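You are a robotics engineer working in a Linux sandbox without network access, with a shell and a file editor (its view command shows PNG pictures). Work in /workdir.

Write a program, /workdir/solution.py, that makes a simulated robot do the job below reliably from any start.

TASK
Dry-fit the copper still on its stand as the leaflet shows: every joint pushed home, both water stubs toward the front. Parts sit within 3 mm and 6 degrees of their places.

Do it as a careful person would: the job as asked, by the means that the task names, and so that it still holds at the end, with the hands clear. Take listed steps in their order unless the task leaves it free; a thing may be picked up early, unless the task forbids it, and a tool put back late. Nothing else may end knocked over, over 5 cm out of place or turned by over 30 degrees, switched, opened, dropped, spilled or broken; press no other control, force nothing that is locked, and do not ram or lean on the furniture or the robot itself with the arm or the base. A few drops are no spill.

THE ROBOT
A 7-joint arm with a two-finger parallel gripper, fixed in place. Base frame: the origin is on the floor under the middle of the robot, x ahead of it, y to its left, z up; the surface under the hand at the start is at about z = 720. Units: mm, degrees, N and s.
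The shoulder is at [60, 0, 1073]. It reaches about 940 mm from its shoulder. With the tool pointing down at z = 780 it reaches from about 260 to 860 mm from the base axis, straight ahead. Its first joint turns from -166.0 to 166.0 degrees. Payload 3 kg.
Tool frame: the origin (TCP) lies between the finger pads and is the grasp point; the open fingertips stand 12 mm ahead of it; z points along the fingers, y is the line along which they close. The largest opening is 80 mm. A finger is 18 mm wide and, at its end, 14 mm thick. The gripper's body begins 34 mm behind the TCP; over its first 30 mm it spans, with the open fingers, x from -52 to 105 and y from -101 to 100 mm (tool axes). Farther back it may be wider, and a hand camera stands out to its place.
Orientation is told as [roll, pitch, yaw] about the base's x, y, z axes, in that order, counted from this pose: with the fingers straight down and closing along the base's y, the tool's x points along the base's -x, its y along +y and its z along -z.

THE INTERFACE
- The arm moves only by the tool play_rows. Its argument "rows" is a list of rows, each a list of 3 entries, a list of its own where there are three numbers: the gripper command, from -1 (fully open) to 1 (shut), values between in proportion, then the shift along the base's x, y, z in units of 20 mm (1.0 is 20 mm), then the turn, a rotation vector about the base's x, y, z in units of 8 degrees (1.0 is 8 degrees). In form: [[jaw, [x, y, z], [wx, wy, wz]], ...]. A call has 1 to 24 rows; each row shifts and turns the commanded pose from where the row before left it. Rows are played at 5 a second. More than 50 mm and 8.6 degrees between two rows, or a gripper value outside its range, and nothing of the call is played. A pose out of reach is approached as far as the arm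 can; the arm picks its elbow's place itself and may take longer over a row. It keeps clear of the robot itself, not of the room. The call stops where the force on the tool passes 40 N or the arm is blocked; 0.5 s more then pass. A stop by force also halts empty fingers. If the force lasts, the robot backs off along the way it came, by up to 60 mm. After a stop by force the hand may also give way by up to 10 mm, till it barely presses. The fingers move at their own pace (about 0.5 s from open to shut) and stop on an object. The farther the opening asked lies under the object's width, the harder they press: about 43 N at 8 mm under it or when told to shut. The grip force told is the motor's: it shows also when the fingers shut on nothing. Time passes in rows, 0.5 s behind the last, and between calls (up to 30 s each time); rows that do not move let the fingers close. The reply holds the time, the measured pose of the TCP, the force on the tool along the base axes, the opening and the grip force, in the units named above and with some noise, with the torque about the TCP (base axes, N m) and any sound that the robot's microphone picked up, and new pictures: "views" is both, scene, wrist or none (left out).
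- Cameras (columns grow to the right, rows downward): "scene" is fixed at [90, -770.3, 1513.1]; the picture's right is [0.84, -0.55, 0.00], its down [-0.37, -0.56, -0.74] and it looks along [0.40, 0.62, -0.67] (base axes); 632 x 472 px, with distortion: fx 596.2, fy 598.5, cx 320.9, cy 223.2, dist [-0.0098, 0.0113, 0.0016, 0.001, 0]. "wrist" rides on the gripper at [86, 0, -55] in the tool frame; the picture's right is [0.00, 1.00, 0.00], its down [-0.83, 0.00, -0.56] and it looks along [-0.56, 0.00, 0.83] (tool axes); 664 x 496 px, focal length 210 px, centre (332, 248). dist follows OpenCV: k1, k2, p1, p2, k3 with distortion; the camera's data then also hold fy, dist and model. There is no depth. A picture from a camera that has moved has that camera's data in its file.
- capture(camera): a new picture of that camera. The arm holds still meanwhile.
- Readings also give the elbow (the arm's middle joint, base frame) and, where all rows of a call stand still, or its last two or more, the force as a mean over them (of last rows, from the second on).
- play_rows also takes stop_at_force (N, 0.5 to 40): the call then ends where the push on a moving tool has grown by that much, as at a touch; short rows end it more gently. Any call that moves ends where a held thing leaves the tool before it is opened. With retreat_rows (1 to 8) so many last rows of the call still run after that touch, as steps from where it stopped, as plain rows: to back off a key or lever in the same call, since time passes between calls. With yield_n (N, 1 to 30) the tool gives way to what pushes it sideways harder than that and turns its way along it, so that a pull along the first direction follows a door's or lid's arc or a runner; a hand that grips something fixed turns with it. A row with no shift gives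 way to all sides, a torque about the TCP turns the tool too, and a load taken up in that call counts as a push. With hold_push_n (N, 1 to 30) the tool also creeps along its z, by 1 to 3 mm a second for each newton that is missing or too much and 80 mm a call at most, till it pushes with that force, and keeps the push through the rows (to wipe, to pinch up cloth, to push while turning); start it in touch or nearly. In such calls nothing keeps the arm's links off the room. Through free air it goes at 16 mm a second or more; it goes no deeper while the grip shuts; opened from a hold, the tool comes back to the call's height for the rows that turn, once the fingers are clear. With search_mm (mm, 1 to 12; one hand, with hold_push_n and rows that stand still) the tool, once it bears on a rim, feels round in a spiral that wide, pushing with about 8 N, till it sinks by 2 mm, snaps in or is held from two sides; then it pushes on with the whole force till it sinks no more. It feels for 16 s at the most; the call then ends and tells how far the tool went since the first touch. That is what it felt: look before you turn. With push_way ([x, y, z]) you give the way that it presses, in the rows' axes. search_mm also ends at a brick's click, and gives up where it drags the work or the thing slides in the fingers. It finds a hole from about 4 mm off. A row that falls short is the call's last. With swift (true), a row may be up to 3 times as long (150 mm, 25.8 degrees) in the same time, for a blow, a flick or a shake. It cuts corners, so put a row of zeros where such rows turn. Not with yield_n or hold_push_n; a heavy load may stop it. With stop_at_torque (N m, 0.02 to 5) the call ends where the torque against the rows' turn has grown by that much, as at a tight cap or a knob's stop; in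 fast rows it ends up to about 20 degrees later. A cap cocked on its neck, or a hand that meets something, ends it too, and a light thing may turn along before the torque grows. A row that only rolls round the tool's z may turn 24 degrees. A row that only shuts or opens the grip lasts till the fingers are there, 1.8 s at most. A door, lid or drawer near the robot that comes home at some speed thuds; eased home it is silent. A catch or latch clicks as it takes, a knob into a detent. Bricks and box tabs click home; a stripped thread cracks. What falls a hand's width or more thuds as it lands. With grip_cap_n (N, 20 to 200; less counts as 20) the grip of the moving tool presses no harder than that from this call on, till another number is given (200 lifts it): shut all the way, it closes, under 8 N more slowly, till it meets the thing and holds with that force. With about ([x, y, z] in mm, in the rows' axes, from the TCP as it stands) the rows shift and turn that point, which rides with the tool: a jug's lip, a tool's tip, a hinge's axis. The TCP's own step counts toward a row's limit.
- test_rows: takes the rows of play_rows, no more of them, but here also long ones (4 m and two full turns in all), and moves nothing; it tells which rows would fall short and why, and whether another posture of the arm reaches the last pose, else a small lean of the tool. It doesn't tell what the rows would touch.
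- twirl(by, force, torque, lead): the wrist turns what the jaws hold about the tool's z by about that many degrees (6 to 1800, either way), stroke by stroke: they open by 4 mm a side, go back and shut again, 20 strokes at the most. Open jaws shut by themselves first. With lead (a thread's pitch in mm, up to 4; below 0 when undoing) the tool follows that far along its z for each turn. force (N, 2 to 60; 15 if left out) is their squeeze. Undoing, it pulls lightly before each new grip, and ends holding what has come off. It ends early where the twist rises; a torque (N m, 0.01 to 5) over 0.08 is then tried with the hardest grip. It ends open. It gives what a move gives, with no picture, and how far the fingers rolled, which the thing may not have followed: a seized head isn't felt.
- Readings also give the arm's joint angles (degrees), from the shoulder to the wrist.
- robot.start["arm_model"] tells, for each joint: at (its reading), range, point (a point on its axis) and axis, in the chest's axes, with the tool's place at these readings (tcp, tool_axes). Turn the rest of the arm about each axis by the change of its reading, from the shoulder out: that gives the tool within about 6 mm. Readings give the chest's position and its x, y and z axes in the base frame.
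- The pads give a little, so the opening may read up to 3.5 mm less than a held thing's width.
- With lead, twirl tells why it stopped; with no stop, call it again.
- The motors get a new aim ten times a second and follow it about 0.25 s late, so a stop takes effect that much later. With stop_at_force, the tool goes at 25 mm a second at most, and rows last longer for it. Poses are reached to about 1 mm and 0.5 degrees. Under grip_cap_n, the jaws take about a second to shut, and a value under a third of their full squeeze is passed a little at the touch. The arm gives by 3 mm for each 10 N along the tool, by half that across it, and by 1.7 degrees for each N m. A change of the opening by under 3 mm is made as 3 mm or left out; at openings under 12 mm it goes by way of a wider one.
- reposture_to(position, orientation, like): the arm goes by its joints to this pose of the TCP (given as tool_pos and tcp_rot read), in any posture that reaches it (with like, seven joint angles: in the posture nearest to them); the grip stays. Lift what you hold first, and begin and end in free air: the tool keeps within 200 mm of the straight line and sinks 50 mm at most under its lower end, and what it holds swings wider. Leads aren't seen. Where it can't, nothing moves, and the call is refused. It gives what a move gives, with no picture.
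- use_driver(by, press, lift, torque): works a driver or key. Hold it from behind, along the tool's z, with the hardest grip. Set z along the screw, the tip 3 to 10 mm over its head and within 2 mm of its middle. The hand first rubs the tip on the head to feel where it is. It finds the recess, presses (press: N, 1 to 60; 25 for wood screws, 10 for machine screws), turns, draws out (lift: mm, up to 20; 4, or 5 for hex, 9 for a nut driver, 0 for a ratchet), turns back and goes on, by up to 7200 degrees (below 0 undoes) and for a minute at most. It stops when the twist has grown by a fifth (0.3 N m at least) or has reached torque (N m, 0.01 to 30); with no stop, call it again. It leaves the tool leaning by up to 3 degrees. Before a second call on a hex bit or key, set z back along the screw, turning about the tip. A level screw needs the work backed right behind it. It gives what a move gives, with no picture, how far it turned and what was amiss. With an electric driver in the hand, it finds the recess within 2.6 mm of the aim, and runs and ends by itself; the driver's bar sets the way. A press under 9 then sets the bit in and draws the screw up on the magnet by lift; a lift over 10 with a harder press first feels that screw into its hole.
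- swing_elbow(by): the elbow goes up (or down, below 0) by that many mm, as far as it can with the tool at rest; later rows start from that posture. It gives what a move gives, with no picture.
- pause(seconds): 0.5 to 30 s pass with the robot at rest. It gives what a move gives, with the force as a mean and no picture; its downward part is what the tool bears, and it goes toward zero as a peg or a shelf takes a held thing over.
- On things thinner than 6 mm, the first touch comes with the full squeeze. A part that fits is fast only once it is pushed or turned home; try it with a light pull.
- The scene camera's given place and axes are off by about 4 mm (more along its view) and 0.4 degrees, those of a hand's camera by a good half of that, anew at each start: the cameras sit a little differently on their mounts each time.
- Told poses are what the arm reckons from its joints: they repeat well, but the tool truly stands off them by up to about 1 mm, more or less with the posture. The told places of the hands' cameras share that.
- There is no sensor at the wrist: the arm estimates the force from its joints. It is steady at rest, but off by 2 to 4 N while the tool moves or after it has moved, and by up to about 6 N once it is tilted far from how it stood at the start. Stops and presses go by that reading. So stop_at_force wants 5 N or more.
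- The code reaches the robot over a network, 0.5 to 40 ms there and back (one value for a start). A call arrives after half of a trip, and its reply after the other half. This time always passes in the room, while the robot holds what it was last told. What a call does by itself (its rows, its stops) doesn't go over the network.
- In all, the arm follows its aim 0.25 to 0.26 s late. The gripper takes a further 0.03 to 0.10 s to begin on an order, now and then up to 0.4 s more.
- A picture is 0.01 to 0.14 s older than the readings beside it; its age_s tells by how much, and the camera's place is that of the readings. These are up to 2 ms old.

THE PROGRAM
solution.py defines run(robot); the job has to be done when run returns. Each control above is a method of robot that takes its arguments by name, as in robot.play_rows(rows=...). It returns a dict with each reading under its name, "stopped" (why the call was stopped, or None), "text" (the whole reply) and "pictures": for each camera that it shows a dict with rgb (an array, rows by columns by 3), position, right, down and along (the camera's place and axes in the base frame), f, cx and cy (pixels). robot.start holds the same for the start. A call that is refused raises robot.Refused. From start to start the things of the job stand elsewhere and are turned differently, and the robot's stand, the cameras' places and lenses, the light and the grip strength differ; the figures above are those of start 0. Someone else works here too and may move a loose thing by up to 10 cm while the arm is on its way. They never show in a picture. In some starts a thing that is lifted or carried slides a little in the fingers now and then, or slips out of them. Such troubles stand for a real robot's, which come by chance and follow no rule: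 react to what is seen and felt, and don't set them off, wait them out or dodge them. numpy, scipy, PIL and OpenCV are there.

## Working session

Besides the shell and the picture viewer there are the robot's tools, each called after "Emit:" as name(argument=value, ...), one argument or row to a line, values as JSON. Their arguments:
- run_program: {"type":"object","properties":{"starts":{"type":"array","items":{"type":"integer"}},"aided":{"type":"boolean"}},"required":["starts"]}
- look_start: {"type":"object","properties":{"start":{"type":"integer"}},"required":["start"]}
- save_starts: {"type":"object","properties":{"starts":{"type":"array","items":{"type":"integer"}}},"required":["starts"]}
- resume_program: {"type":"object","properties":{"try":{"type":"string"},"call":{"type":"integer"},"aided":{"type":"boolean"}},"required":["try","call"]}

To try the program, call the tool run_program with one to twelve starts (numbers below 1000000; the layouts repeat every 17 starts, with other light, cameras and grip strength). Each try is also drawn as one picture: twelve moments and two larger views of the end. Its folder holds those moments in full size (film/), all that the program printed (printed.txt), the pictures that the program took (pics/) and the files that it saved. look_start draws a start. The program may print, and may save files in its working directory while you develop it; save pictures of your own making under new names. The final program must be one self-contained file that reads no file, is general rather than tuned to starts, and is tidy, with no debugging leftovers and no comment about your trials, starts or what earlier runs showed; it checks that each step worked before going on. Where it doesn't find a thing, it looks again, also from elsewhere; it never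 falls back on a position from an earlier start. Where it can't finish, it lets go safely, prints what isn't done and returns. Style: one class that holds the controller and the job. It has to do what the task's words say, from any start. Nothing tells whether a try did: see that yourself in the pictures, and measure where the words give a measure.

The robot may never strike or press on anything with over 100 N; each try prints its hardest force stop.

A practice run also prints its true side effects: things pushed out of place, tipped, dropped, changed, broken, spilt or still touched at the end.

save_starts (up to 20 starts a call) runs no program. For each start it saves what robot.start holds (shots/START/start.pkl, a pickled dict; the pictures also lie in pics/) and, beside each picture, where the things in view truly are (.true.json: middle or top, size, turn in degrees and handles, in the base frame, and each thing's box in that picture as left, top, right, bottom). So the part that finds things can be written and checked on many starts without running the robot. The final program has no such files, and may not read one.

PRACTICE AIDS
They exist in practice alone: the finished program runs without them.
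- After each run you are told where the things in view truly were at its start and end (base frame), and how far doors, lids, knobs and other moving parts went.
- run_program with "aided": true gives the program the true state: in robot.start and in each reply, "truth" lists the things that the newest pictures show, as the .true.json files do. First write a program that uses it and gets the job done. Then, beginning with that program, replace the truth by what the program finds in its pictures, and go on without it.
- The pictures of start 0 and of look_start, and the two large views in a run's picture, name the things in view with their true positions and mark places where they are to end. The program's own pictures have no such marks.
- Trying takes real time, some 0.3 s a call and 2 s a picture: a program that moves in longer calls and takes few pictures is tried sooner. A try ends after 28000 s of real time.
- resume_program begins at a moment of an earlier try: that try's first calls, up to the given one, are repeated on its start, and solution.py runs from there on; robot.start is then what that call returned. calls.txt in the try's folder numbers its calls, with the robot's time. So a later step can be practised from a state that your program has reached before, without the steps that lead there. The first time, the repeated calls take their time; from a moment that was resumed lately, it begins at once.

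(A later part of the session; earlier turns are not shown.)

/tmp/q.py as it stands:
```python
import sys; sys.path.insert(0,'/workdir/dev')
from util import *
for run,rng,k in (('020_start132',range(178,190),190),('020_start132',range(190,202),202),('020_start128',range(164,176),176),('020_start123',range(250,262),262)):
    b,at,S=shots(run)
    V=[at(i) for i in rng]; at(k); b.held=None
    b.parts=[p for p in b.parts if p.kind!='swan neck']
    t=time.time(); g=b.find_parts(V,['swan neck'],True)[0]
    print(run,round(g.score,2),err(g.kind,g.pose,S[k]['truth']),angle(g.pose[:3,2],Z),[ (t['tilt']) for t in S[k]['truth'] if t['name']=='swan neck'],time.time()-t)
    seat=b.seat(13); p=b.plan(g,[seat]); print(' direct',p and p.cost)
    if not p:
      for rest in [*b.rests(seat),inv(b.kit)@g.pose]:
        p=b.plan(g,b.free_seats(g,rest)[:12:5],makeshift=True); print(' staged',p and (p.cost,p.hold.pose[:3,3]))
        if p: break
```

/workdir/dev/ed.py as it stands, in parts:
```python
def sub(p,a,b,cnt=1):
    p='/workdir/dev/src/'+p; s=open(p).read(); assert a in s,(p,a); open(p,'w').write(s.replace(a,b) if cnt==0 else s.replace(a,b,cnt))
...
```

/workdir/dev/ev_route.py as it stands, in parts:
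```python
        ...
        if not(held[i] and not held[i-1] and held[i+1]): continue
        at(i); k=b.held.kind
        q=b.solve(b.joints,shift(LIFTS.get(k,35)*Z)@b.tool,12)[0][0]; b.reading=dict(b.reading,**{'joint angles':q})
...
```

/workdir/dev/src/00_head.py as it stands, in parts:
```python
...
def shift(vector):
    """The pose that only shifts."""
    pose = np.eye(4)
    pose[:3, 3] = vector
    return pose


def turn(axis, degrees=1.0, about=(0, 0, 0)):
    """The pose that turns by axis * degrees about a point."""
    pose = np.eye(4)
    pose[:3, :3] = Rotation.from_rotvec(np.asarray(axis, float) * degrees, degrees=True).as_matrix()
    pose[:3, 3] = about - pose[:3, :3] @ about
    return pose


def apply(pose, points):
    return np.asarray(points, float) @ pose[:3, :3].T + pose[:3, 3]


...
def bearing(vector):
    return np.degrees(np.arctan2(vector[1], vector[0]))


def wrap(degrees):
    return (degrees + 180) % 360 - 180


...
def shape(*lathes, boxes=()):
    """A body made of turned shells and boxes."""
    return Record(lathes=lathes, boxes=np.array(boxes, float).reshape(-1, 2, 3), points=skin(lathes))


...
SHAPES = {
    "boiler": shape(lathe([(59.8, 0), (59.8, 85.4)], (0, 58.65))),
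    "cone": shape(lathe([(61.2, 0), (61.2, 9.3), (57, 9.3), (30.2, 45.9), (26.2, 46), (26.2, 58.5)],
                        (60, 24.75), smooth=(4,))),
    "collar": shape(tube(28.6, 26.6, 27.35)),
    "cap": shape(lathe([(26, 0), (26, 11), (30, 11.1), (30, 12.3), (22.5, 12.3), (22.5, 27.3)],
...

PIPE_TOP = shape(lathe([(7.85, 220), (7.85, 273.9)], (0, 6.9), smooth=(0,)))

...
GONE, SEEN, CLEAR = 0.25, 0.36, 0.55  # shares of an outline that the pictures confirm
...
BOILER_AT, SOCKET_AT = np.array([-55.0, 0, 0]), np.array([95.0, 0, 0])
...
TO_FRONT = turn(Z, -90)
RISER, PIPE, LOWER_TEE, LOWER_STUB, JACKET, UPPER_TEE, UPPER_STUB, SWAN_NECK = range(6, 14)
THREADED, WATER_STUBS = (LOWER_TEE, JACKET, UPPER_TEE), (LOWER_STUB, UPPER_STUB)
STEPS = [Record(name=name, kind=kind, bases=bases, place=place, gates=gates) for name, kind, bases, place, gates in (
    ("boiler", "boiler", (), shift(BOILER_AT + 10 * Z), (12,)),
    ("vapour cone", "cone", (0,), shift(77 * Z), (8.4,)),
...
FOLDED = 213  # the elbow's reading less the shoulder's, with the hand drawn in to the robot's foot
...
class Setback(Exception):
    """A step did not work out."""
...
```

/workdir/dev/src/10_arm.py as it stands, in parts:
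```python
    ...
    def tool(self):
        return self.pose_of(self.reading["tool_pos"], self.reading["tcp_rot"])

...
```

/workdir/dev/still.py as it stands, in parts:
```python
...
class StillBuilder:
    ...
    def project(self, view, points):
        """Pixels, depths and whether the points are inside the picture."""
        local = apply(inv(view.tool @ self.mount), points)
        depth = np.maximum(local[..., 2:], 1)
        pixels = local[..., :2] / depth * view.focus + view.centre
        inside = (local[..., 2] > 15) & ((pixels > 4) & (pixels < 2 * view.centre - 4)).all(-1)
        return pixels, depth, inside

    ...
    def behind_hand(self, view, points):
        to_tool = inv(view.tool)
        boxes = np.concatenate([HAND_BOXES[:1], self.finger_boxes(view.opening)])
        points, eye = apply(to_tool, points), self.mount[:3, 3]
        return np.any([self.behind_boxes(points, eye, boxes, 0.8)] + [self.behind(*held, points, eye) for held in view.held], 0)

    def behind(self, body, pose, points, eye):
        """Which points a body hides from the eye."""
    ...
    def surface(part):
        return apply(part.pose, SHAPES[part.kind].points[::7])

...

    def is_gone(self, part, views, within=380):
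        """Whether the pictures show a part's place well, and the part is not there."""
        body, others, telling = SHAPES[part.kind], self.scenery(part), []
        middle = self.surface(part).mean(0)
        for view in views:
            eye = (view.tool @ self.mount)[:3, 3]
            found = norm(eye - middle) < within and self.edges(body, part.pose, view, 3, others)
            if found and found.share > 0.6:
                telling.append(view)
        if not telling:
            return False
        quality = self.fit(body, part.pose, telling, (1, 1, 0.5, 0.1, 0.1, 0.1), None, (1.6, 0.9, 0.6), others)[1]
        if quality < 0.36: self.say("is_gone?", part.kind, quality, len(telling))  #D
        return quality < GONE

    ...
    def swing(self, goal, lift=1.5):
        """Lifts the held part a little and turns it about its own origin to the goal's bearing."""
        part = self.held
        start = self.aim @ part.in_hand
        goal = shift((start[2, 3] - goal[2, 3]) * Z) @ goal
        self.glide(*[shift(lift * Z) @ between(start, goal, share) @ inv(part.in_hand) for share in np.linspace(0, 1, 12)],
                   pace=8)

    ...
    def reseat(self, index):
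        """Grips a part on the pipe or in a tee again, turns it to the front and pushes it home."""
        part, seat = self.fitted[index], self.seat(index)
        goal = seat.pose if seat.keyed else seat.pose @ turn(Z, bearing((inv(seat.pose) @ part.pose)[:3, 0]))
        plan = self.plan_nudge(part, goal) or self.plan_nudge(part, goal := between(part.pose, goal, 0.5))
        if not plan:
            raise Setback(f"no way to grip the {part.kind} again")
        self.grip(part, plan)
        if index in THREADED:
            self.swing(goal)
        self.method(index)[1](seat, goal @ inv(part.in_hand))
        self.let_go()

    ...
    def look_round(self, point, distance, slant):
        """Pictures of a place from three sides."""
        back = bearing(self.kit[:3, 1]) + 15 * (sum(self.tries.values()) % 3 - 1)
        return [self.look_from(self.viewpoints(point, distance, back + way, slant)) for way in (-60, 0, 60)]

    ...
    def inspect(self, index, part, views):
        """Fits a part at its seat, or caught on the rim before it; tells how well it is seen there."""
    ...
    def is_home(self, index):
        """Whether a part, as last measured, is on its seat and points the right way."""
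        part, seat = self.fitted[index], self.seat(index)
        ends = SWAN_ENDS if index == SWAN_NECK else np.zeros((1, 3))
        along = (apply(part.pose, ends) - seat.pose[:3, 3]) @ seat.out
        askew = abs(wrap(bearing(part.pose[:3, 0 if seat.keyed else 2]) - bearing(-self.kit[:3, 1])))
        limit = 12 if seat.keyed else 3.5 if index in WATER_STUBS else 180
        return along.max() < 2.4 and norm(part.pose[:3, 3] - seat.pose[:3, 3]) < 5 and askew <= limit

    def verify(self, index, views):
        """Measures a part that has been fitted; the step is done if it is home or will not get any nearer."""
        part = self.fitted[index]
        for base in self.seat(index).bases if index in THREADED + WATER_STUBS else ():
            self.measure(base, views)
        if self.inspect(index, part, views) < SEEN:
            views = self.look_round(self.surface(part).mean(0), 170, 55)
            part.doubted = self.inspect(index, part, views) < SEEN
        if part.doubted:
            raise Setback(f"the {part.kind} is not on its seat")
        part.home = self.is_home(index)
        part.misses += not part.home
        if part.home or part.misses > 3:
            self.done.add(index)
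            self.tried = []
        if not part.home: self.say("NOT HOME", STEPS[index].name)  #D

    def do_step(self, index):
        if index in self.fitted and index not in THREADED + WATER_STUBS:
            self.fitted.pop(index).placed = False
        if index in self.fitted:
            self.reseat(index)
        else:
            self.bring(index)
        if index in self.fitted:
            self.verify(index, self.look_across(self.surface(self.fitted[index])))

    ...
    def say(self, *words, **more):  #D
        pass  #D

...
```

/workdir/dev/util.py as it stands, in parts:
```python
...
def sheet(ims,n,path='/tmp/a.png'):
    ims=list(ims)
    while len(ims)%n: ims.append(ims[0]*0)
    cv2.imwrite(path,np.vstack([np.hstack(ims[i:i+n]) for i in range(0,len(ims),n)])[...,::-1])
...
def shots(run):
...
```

```bash
cd /workdir && sed 's/^        res\[k\].append.*/        if k=="swan neck": print(run,i,*[np.round(q[-1]) for q in [[b.joints]]+legs],np.round(P[np.linspace(0,len(P)-1,7).astype(int)]).tolist(),sep="\\n   ")/; s/^        at(i); k=b.held.kind/        at(i); k=b.held.kind\n        if k!="swan neck": continue/' dev/ev_route.py > /tmp/q.py; python3 /tmp/q.py $(ls runs | grep -E "^019") 020_start121 020_start125 020_start127 020_start132
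```

```text
019_start106 108 swan neck no route
019_start107
   119
   [ 24.  17.  15. 151. -39.  12. -93.]
   [  14.  -39.   26.  140.   14.   73. -138.]
   [ 41.   8.   2.  96.  -0.  75. -92.]
   [[2.0, -190.0, 61.0], [55.0, -159.0, 173.0], [61.0, -172.0, 286.0], [20.0, -212.0, 385.0], [-6.0, -176.0, 440.0], [6.0, -88.0, 447.0], [21.0, 0.0, 412.0]]
019_start110
   108
   [  25.    7.   -9.  165. -140.   18.  -90.]
   [  47.  -42.  -10.  154.  -33.   56. -191.]
   [  4.   1.  -6. 107.  -1.  97. -92.]
   [[-83.0, -170.0, 57.0], [-130.0, -64.0, 174.0], [-149.0, -45.0, 296.0], [-174.0, -99.0, 384.0], [-112.0, -48.0, 400.0], [-45.0, -4.0, 399.0], [21.0, 28.0, 390.0]]
019_start111
   119
   [  75.   19.   -2.  142.  -92.   16. -138.]
   [ 105.  -28.  -21.  142.  -38.   55. -191.]
   [ 50.  21.   8.  80.   3. 103. -77.]
   [[-90.0, -164.0, 68.0], [-100.0, -110.0, 256.0], [-86.0, -167.0, 385.0], [-52.0, -107.0, 408.0], [-29.0, -65.0, 411.0], [-8.0, -26.0, 398.0], [20.0, 7.0, 384.0]]
019_start112 114 swan neck no route
019_start113
   144
   [ 87.  11. -22. 161.  27.   9.  55.]
   [ 96. -43. -28. 137. -19.  83.  94.]
   [ 35.  -9.   4. 113.   1.  76. -96.]
   [[-69.0, -145.0, 64.0], [-154.0, -116.0, 285.0], [-57.0, -134.0, 450.0], [-47.0, -92.0, 468.0], [-37.0, -55.0, 470.0], [-18.0, -25.0, 460.0], [20.0, 0.0, 442.0]]
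019_start118
   114
   [119.  19. -54. 157. 141.  35. -12.]
   [131. -43. -26. 138. 139. -20.  -2.]
   [ 58.  11.   7.  92. -23. 109. -78.]
   [ 58.  18.   6.  82. -24. 111. -79.]
   [[-92.0, -126.0, 63.0], [-292.0, -151.0, 310.0], [-308.0, -149.0, 571.0], [-371.0, -115.0, 647.0], [-370.0, -90.0, 546.0], [-200.0, -32.0, 421.0], [-10.0, 31.0, 412.0]]
019_start120
   108
   [  38.   18.   17.  145. -128.   12. -134.]
   [ 121.  -46.  -30.  150.  -47.   64. -191.]
   [ 44.  22.   5.  77.  -0. 106. -86.]
   [[-74.0, -154.0, 65.0], [-117.0, -84.0, 244.0], [-150.0, -144.0, 383.0], [-145.0, -193.0, 418.0], [-88.0, -113.0, 461.0], [-47.0, -41.0, 445.0], [20.0, 22.0, 393.0]]
020_start121
   167
   [ 61.  21.  -1. 137. 128.  10. -23.]
   [ 38. -29.  15. 148.  31.  36.  75.]
   [ 50.  34.   4.  62. -15. 111. -87.]
   [[-36.0, -142.0, 64.0], [-59.0, -88.0, 232.0], [-48.0, -129.0, 358.0], [-65.0, -101.0, 397.0], [-65.0, -51.0, 403.0], [-32.0, -9.0, 393.0], [13.0, 13.0, 378.0]]
020_start125
   205
   [ 14.   6.   8. 165. -46.  21. -25.]
   [ 19. -44.  10. 142.  -6.  88. -66.]
   [  9. -21.  -2. 126. -16.  78. -78.]
   [[-116.0, -159.0, 65.0], [-105.0, -100.0, 143.0], [-100.0, -79.0, 234.0], [-104.0, -94.0, 325.0], [-113.0, -140.0, 409.0], [-88.0, -102.0, 446.0], [-3.0, -0.0, 440.0]]
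020_start127
   168
   [  23.    6.   -7.  165. -138.   18.  -92.]
   [  47.  -42.   -9.  154.  -32.   56. -191.]
   [ 20.   0. -22. 107.  -1.  97. -91.]
   [[-83.0, -169.0, 57.0], [-126.0, -65.0, 170.0], [-147.0, -44.0, 293.0], [-173.0, -97.0, 383.0], [-115.0, -48.0, 393.0], [-46.0, -4.0, 392.0], [20.0, 28.0, 389.0]]
```

```bash
cd /workdir; ls /workdir /workdir/dev; python3 - <<'E'
import json
d=json.load(open('/workdir/shots/0/pics/000_scene.true.json'))
print(d.keys())
for t in d['things'][:3]: print(t)
for k in d:
    if k!='things': print(k,str(d[k])[:1500])
E
```

```text
/workdir:
__pycache__
dev
pics
runs
shots
solution.py
start0

/workdir/dev:
base.py
build.sh
cache
cal0.pkl
cam.py
dims.py
ed.py
ev_drop.py
ev_find.py
ev_held.py
ev_held2.py
ev_plan.py
ev_route.py
ev_slide.py
ev_tee.py
fit0.py
hops.py
kin.py
leaflet.png
lg.sh
mk.py
odd.sh
src
src_019
src_020
still.py
t_survey.py
tail.py
tr.py
undef.py
util.py
dict_keys(['time_s', 'things'])
{'name': 'riveted copper boiler', 'centre': [579.0, 306.0, 774.0], 'size': [120.0, 120.0, 85.0], 'yaw': 149.0, 'tilt': 0, 'foot_top_z': [732.0, 817.0], 'box': [214, 107, 250, 145]}
{'name': 'vapour cone', 'centre': [339.0, 268.0, 761.0], 'size': [125.0, 125.0, 58.0], 'yaw': 165.0, 'tilt': 0, 'foot_top_z': [732.0, 790.0], 'box': [121, 143, 182, 191]}
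{'name': 'still collar', 'centre': [565.0, 120.0, 745.0], 'size': [58.0, 58.0, 26.0], 'yaw': -90.0, 'tilt': 0, 'foot_top_z': [732.0, 758.0], 'box': [266, 155, 292, 181]}
time_s 0.0
```

View /workdir/dev/leaflet.png

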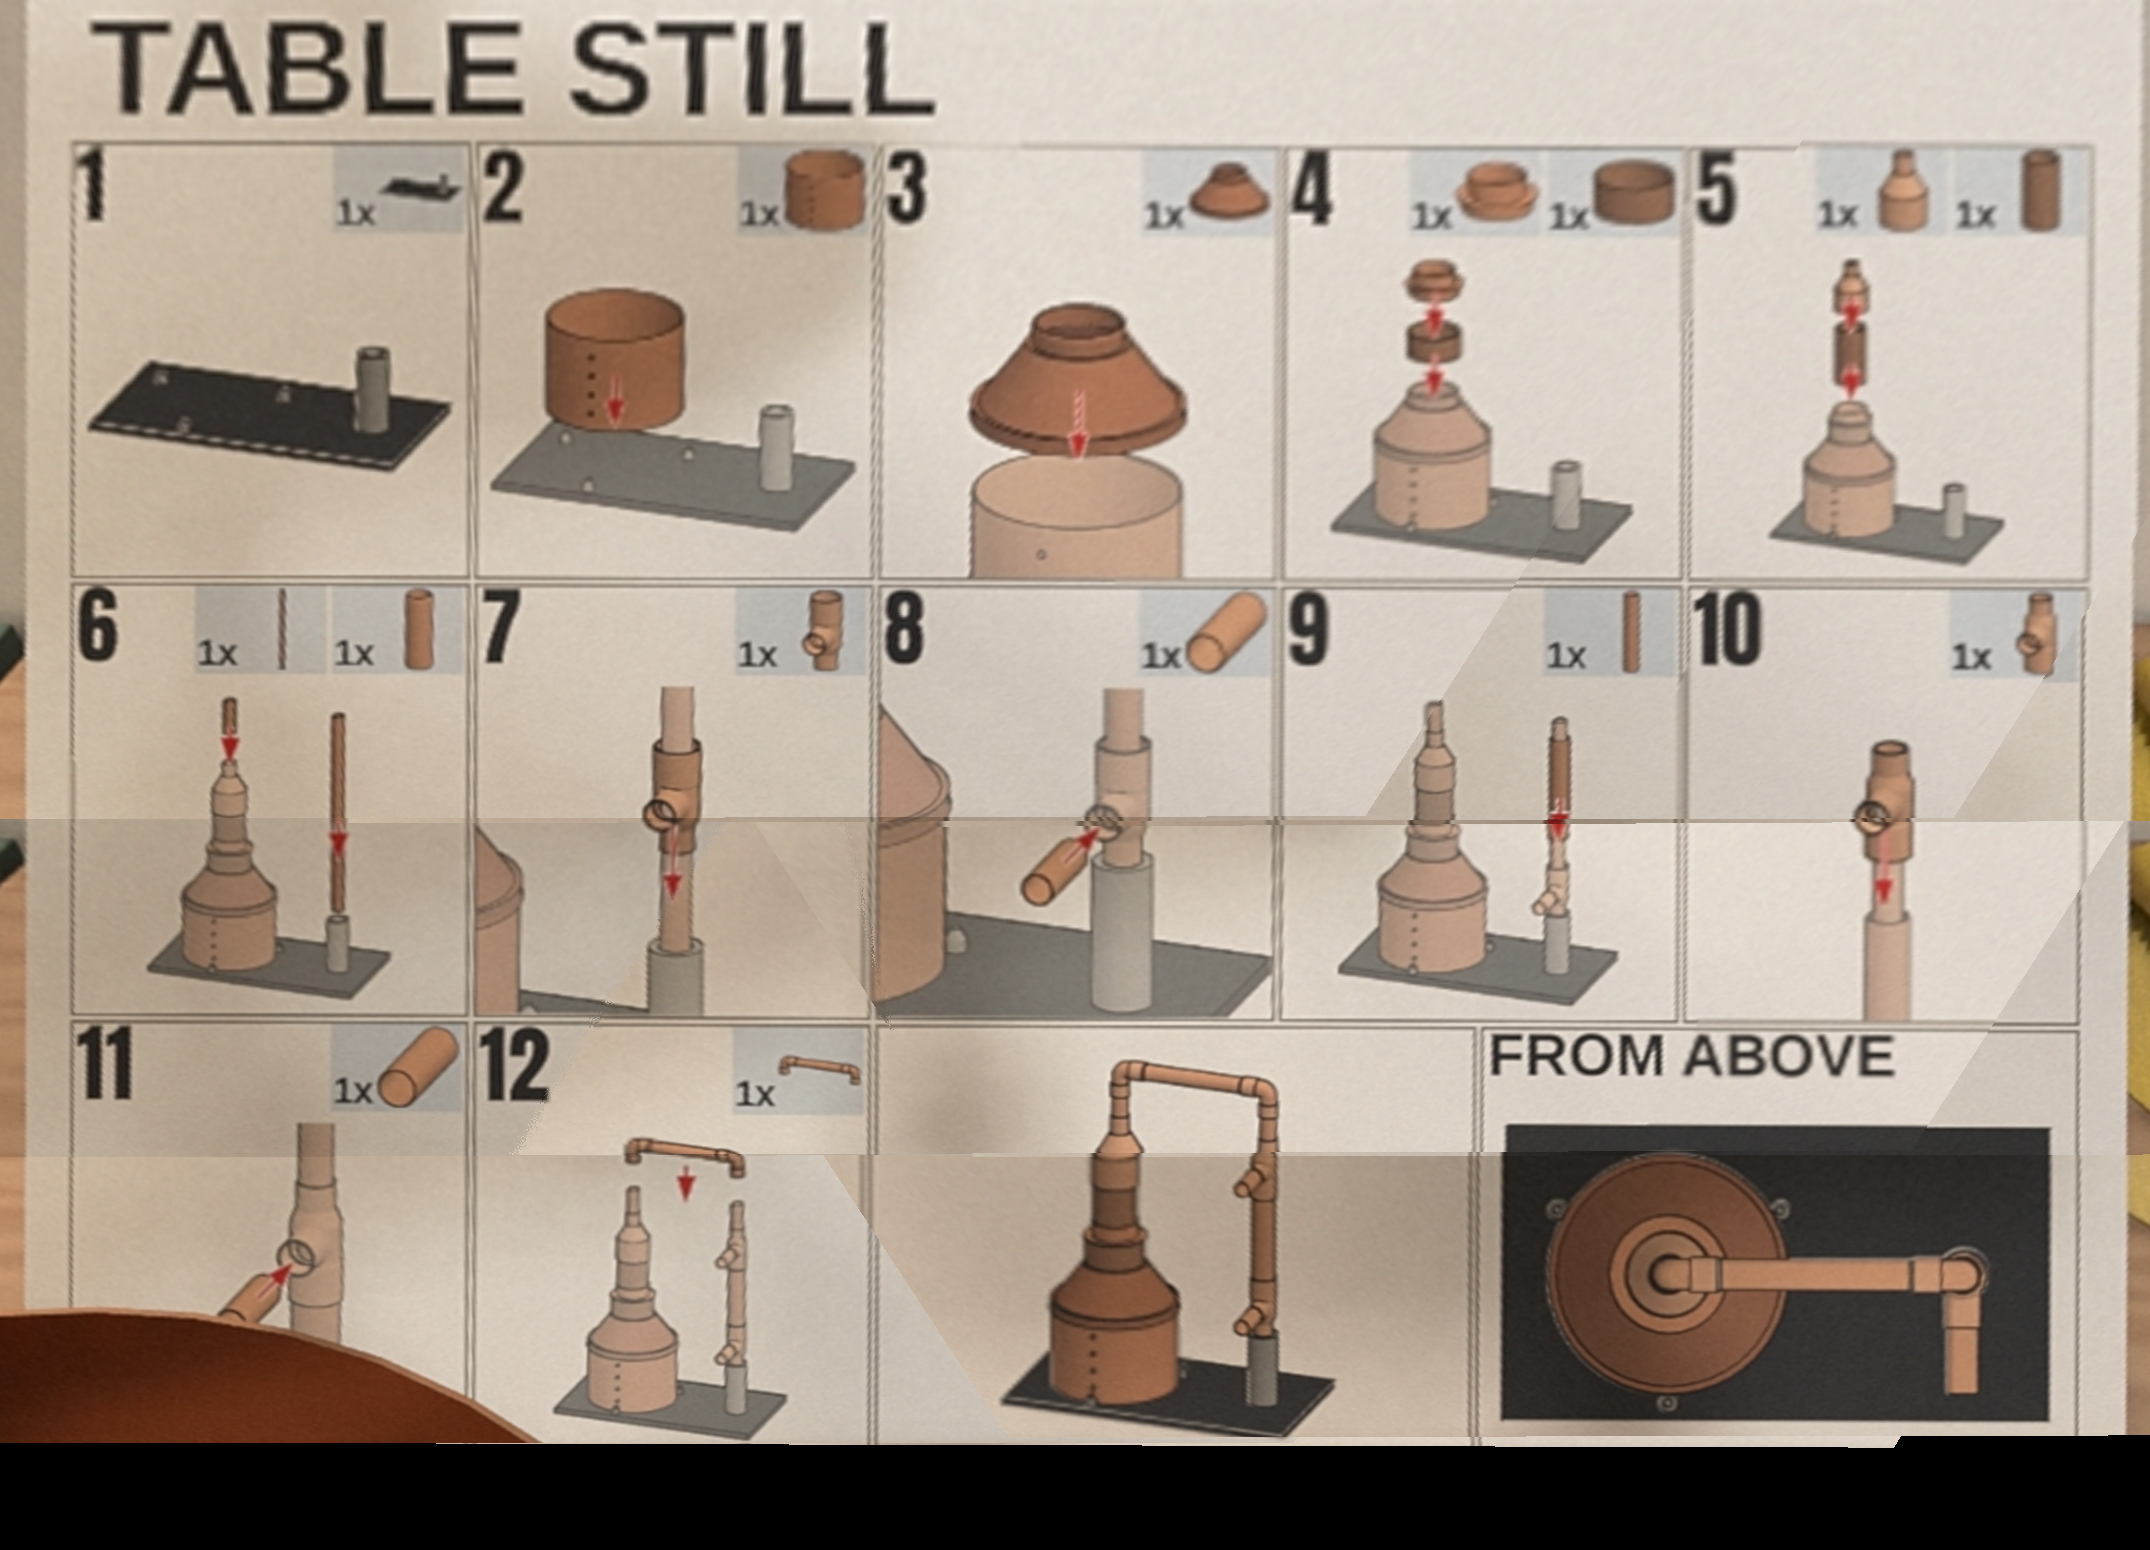

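View /workdir/runs/020_start121/film.png

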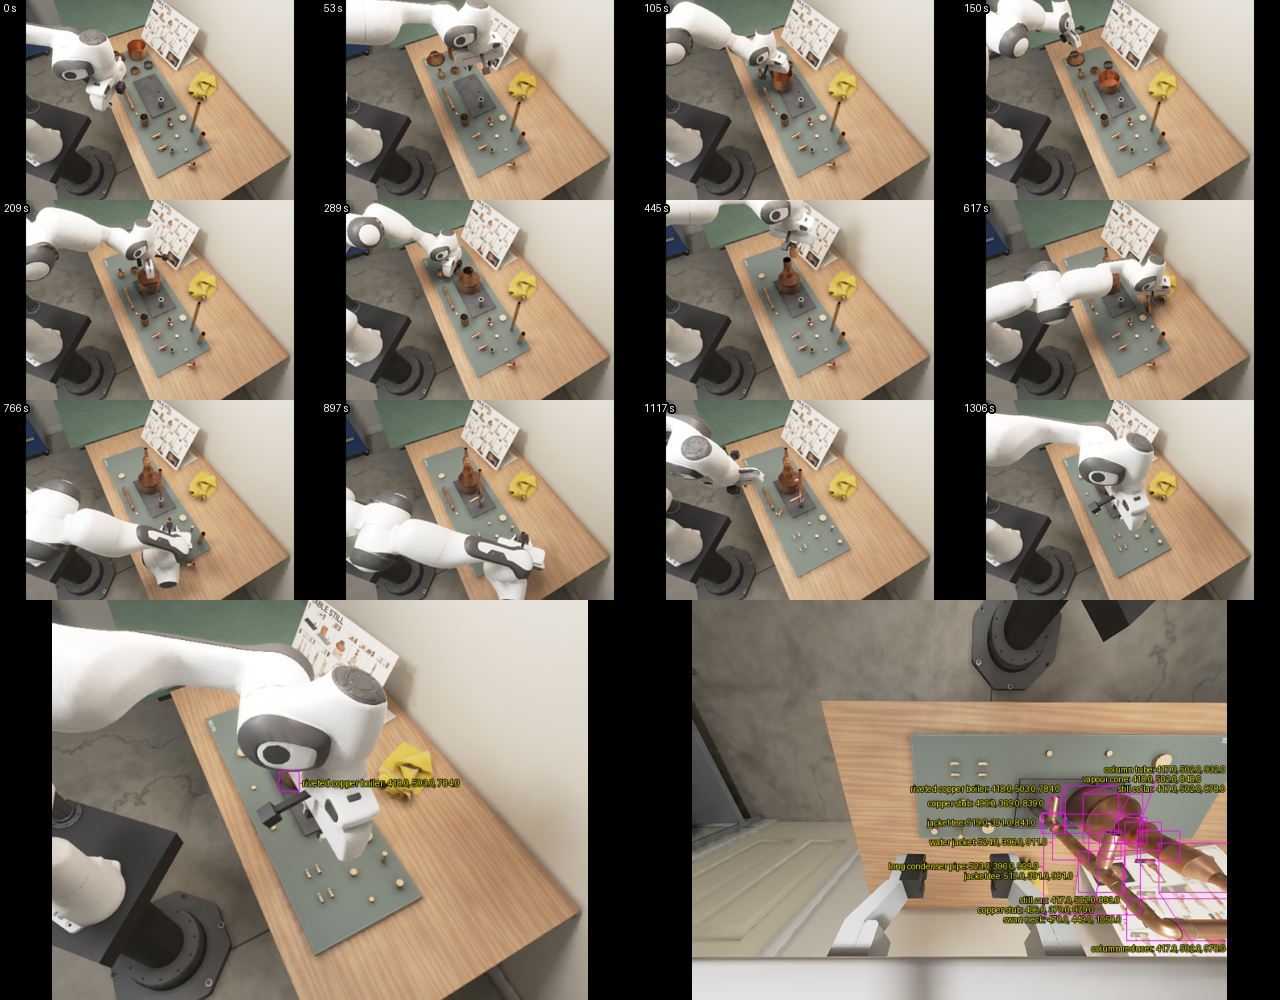

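```bash
cd /workdir && cat > dev/ev_seam.py <<'E'
import sys; sys.path.insert(0,'/workdir/dev')
from util import *
def unroll(b,v,pose,r,zs):
    a=np.radians(np.arange(0,360,0.5)); P=np.dstack([r*np.cos(a)[None]+0*zs[:,None],r*np.sin(a)[None]+0*zs[:,None],zs[:,None]+0*a[None]])
    W=apply(pose,P); px,d,ok=b.project(v,W); eye=(v.tool@b.mount)[:3,3]
    ok&=~b.behind(SHAPES['boiler'],pose,W.reshape(-1,3),eye).reshape(ok.shape)&~b.behind_hand(v,W.reshape(-1,3)).reshape(ok.shape)
    return cv2.remap(v.rgb,np.float32(px),None,cv2.INTER_CUBIC)*ok[...,None]
if __name__=='__main__':
  ims=[]
  for run in sys.argv[1:]:
    b,at,S=shots(run)
    i0=[i for i,s in enumerate(S) if 0 in pickle.loads(s['state'])['fitted']][0]
    at(i0+2); pose=b.fitted[0].pose; t=[t for t in S[i0]['truth'] if 'boiler' in t['name']][0]
    pose=shift(pose[:3,3])@turn(Z,t['yaw']-90+180)
    for i in (i0,i0+1):
        v=at(i)
        ims.append(np.clip(np.hstack([unroll(b,v,pose,r,np.arange(85,0,-.5)) for r in (60.2,58.4)])*1.5,0,255).astype(np.uint8))
  sheet(ims,1)
E
python3 dev/ev_seam.py 020_start121 020_start122 020_start124 020_start127
```

```text
(no output)
```

View /tmp/a.png

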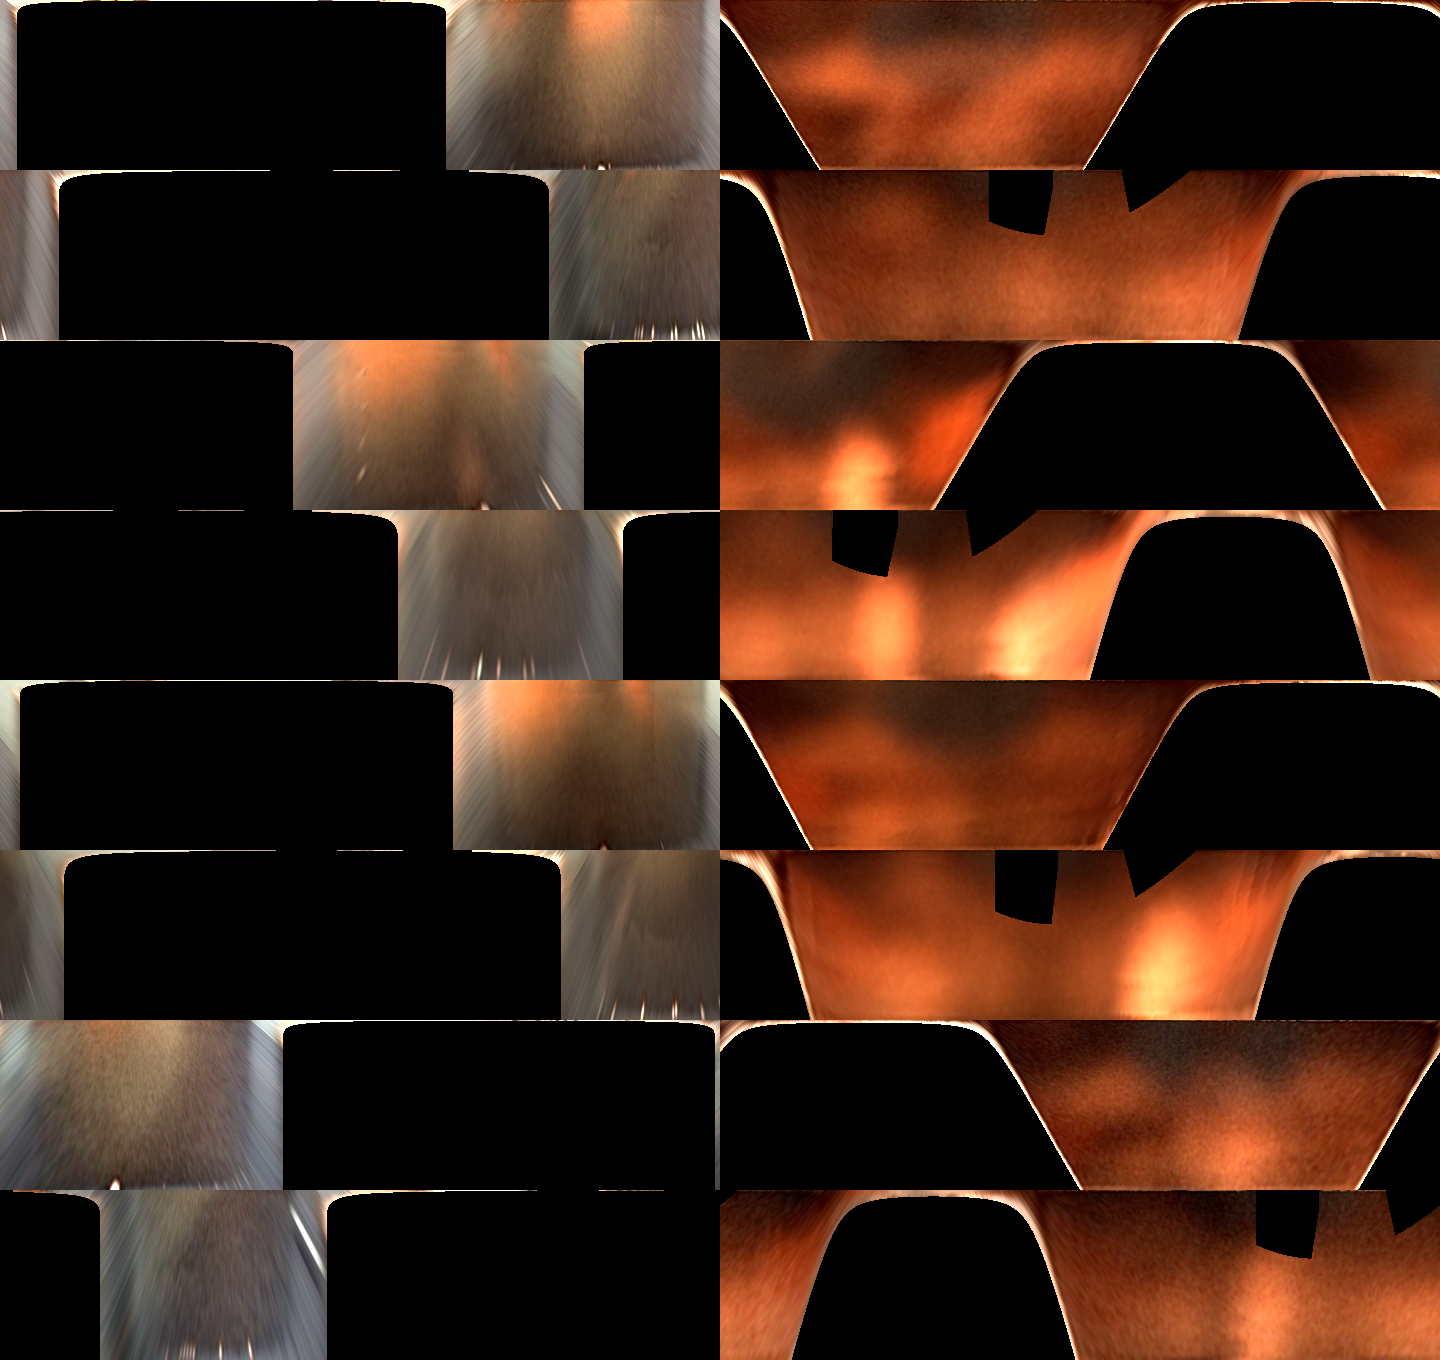

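```bash
cd /workdir
python3 - <<'E'
import sys; sys.path.insert(0,'/workdir/dev')
from ed import *
sub('00_head.py','''RISER, PIPE, LOWER_TEE, LOWER_STUB, JACKET, UPPER_TEE, UPPER_STUB, SWAN_NECK = range(6, 14)''','''BOILER, RISER, PIPE, LOWER_TEE, LOWER_STUB, JACKET, UPPER_TEE, UPPER_STUB, SWAN_NECK = 0, *range(6, 14)''')
sub('00_head.py','shift(BOILER_AT + 10 * Z), (12,)),','shift(BOILER_AT + 10 * Z) @ TO_FRONT, (12,)),')
sub('00_head.py','''PIPE_TOP = shape(''','''RIVETS = np.array([(60.8, 0, height) for height in (15, 33, 51, 69)])
PIPE_TOP = shape(''')
sub('50_handle.py','''    def is_gone(self''','''    def find_seam(self, boiler, views):
        """Turns the boiler's frame to its row of rivets, which is at the back if the pictures do not show it."""
        frames = [boiler.pose @ turn(Z, degrees) for degrees in range(360)]
        rivets, outward = np.array([apply(frame, RIVETS) for frame in frames]), np.array(frames)[:, None, :3, 0]
        spots = weights = 0
        for view in views:
            light = np.log(view.rgb.mean(2) + 10)
            dots = cv2.GaussianBlur(abs(cv2.GaussianBlur(light, (0, 0), 0.9) - cv2.GaussianBlur(light, (0, 0), 2)), (0, 0), 1)
            pixels, _, seen = self.project(view, rivets)
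            rays = (view.tool @ self.mount)[:3, 3] - rivets
            seen &= ((rays * outward).sum(2) > 0.3 * norm(rays, axis=2))
            seen &= ~self.behind_hand(view, rivets.reshape(-1, 3)).reshape(seen.shape)
            spots += seen * np.log(cv2.remap(dots, np.float32(pixels), None, cv2.INTER_LINEAR) + 1e-3)
            weights += seen
        score = np.where(weights.sum(1) >= 3, spots.sum(1) / np.maximum(weights.sum(1), 1), np.nan)
        if np.isfinite(score).any() and np.nanmax(score) > np.nanmedian(score) + 0.7:
            boiler.pose = frames[np.nanargmax(score)]
        else:
            boiler.pose = boiler.pose @ turn(Z, bearing(self.kit[:3, 1]) - bearing(boiler.pose[:3, 0]) + 10)
        self.say("seam", np.nanmax(score) - np.nanmedian(score), bearing(boiler.pose[:3, 0]) + 90, part=("boiler", boiler.pose))  #D

    def is_gone(self''')
sub('50_handle.py','''        """Grips a part on the pipe or in a tee again, turns it to the front and pushes it home."""
        part, seat = self.fitted[index], self.seat(index)
        goal = seat.pose if seat.keyed else seat.pose @ turn(Z, bearing((inv(seat.pose) @ part.pose)[:3, 0]))''','''        """Grips a part that is already in its place again, turns it to the front and pushes it home."""
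        part, seat = self.fitted[index], self.seat(index)
        goal = seat.pose if index in FACING else seat.pose @ turn(Z, bearing((inv(seat.pose) @ part.pose)[:3, 0]))''')
sub('50_handle.py','''        if index in THREADED:
            self.swing(goal)''','''        if index not in WATER_STUBS:
            self.swing(goal)''')
sub('00_head.py','''THREADED, WATER_STUBS = (LOWER_TEE, JACKET, UPPER_TEE), (LOWER_STUB, UPPER_STUB)''','''THREADED, WATER_STUBS = (LOWER_TEE, JACKET, UPPER_TEE), (LOWER_STUB, UPPER_STUB)
FACING = {BOILER: 3, LOWER_TEE: 12, UPPER_TEE: 12, LOWER_STUB: 3.5, UPPER_STUB: 3.5}  # how far each may be off the front''')
sub('50_handle.py','goal = seat.pose if index in FACING else seat.pose','goal = seat.pose if seat.keyed or index == BOILER else seat.pose')
sub('60_job.py','''        askew = abs(wrap(bearing(part.pose[:3, 0 if seat.keyed else 2]) - bearing(-self.kit[:3, 1])))
        limit = 12 if seat.keyed else 3.5 if index in WATER_STUBS else 180
        return along.max() < 2.4 and norm(part.pose[:3, 3] - seat.pose[:3, 3]) < 5 and askew <= limit''','''        askew = abs(wrap(bearing(part.pose[:3, 2 if index in WATER_STUBS else 0]) - bearing(-self.kit[:3, 1])))
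        return along.max() < 2.4 and norm(part.pose[:3, 3] - seat.pose[:3, 3]) < 5 and askew <= FACING.get(index, 180)''')
sub('60_job.py','''        if self.inspect(index, part, views) < SEEN:
            views = self.look_round(self.surface(part).mean(0), 170, 55)
            part.doubted = self.inspect(index, part, views) < SEEN
        if part.doubted:
            raise Setback(f"the {part.kind} is not on its seat")
''','''        if self.inspect(index, part, views) < SEEN or index == BOILER:
            views = self.look_round(self.surface(part).mean(0), 170, 55)
            part.doubted = self.inspect(index, part, views) < SEEN
        if part.doubted:
            raise Setback(f"the {part.kind} is not on its seat")
        if index == BOILER:
            self.find_seam(part, views)
''')
sub('60_job.py','''        if index in self.fitted and index not in THREADED + WATER_STUBS:
            self.fitted.pop''','''        if index in self.fitted and index not in (BOILER, *THREADED, *WATER_STUBS):
            self.fitted.pop''')
E
python3 dev/mk.py upto=1; python3 dev/undef.py dev/still.py
```

```text
undefined self. set()
undefined set()
unused {'__init__', 'run'} set()
```

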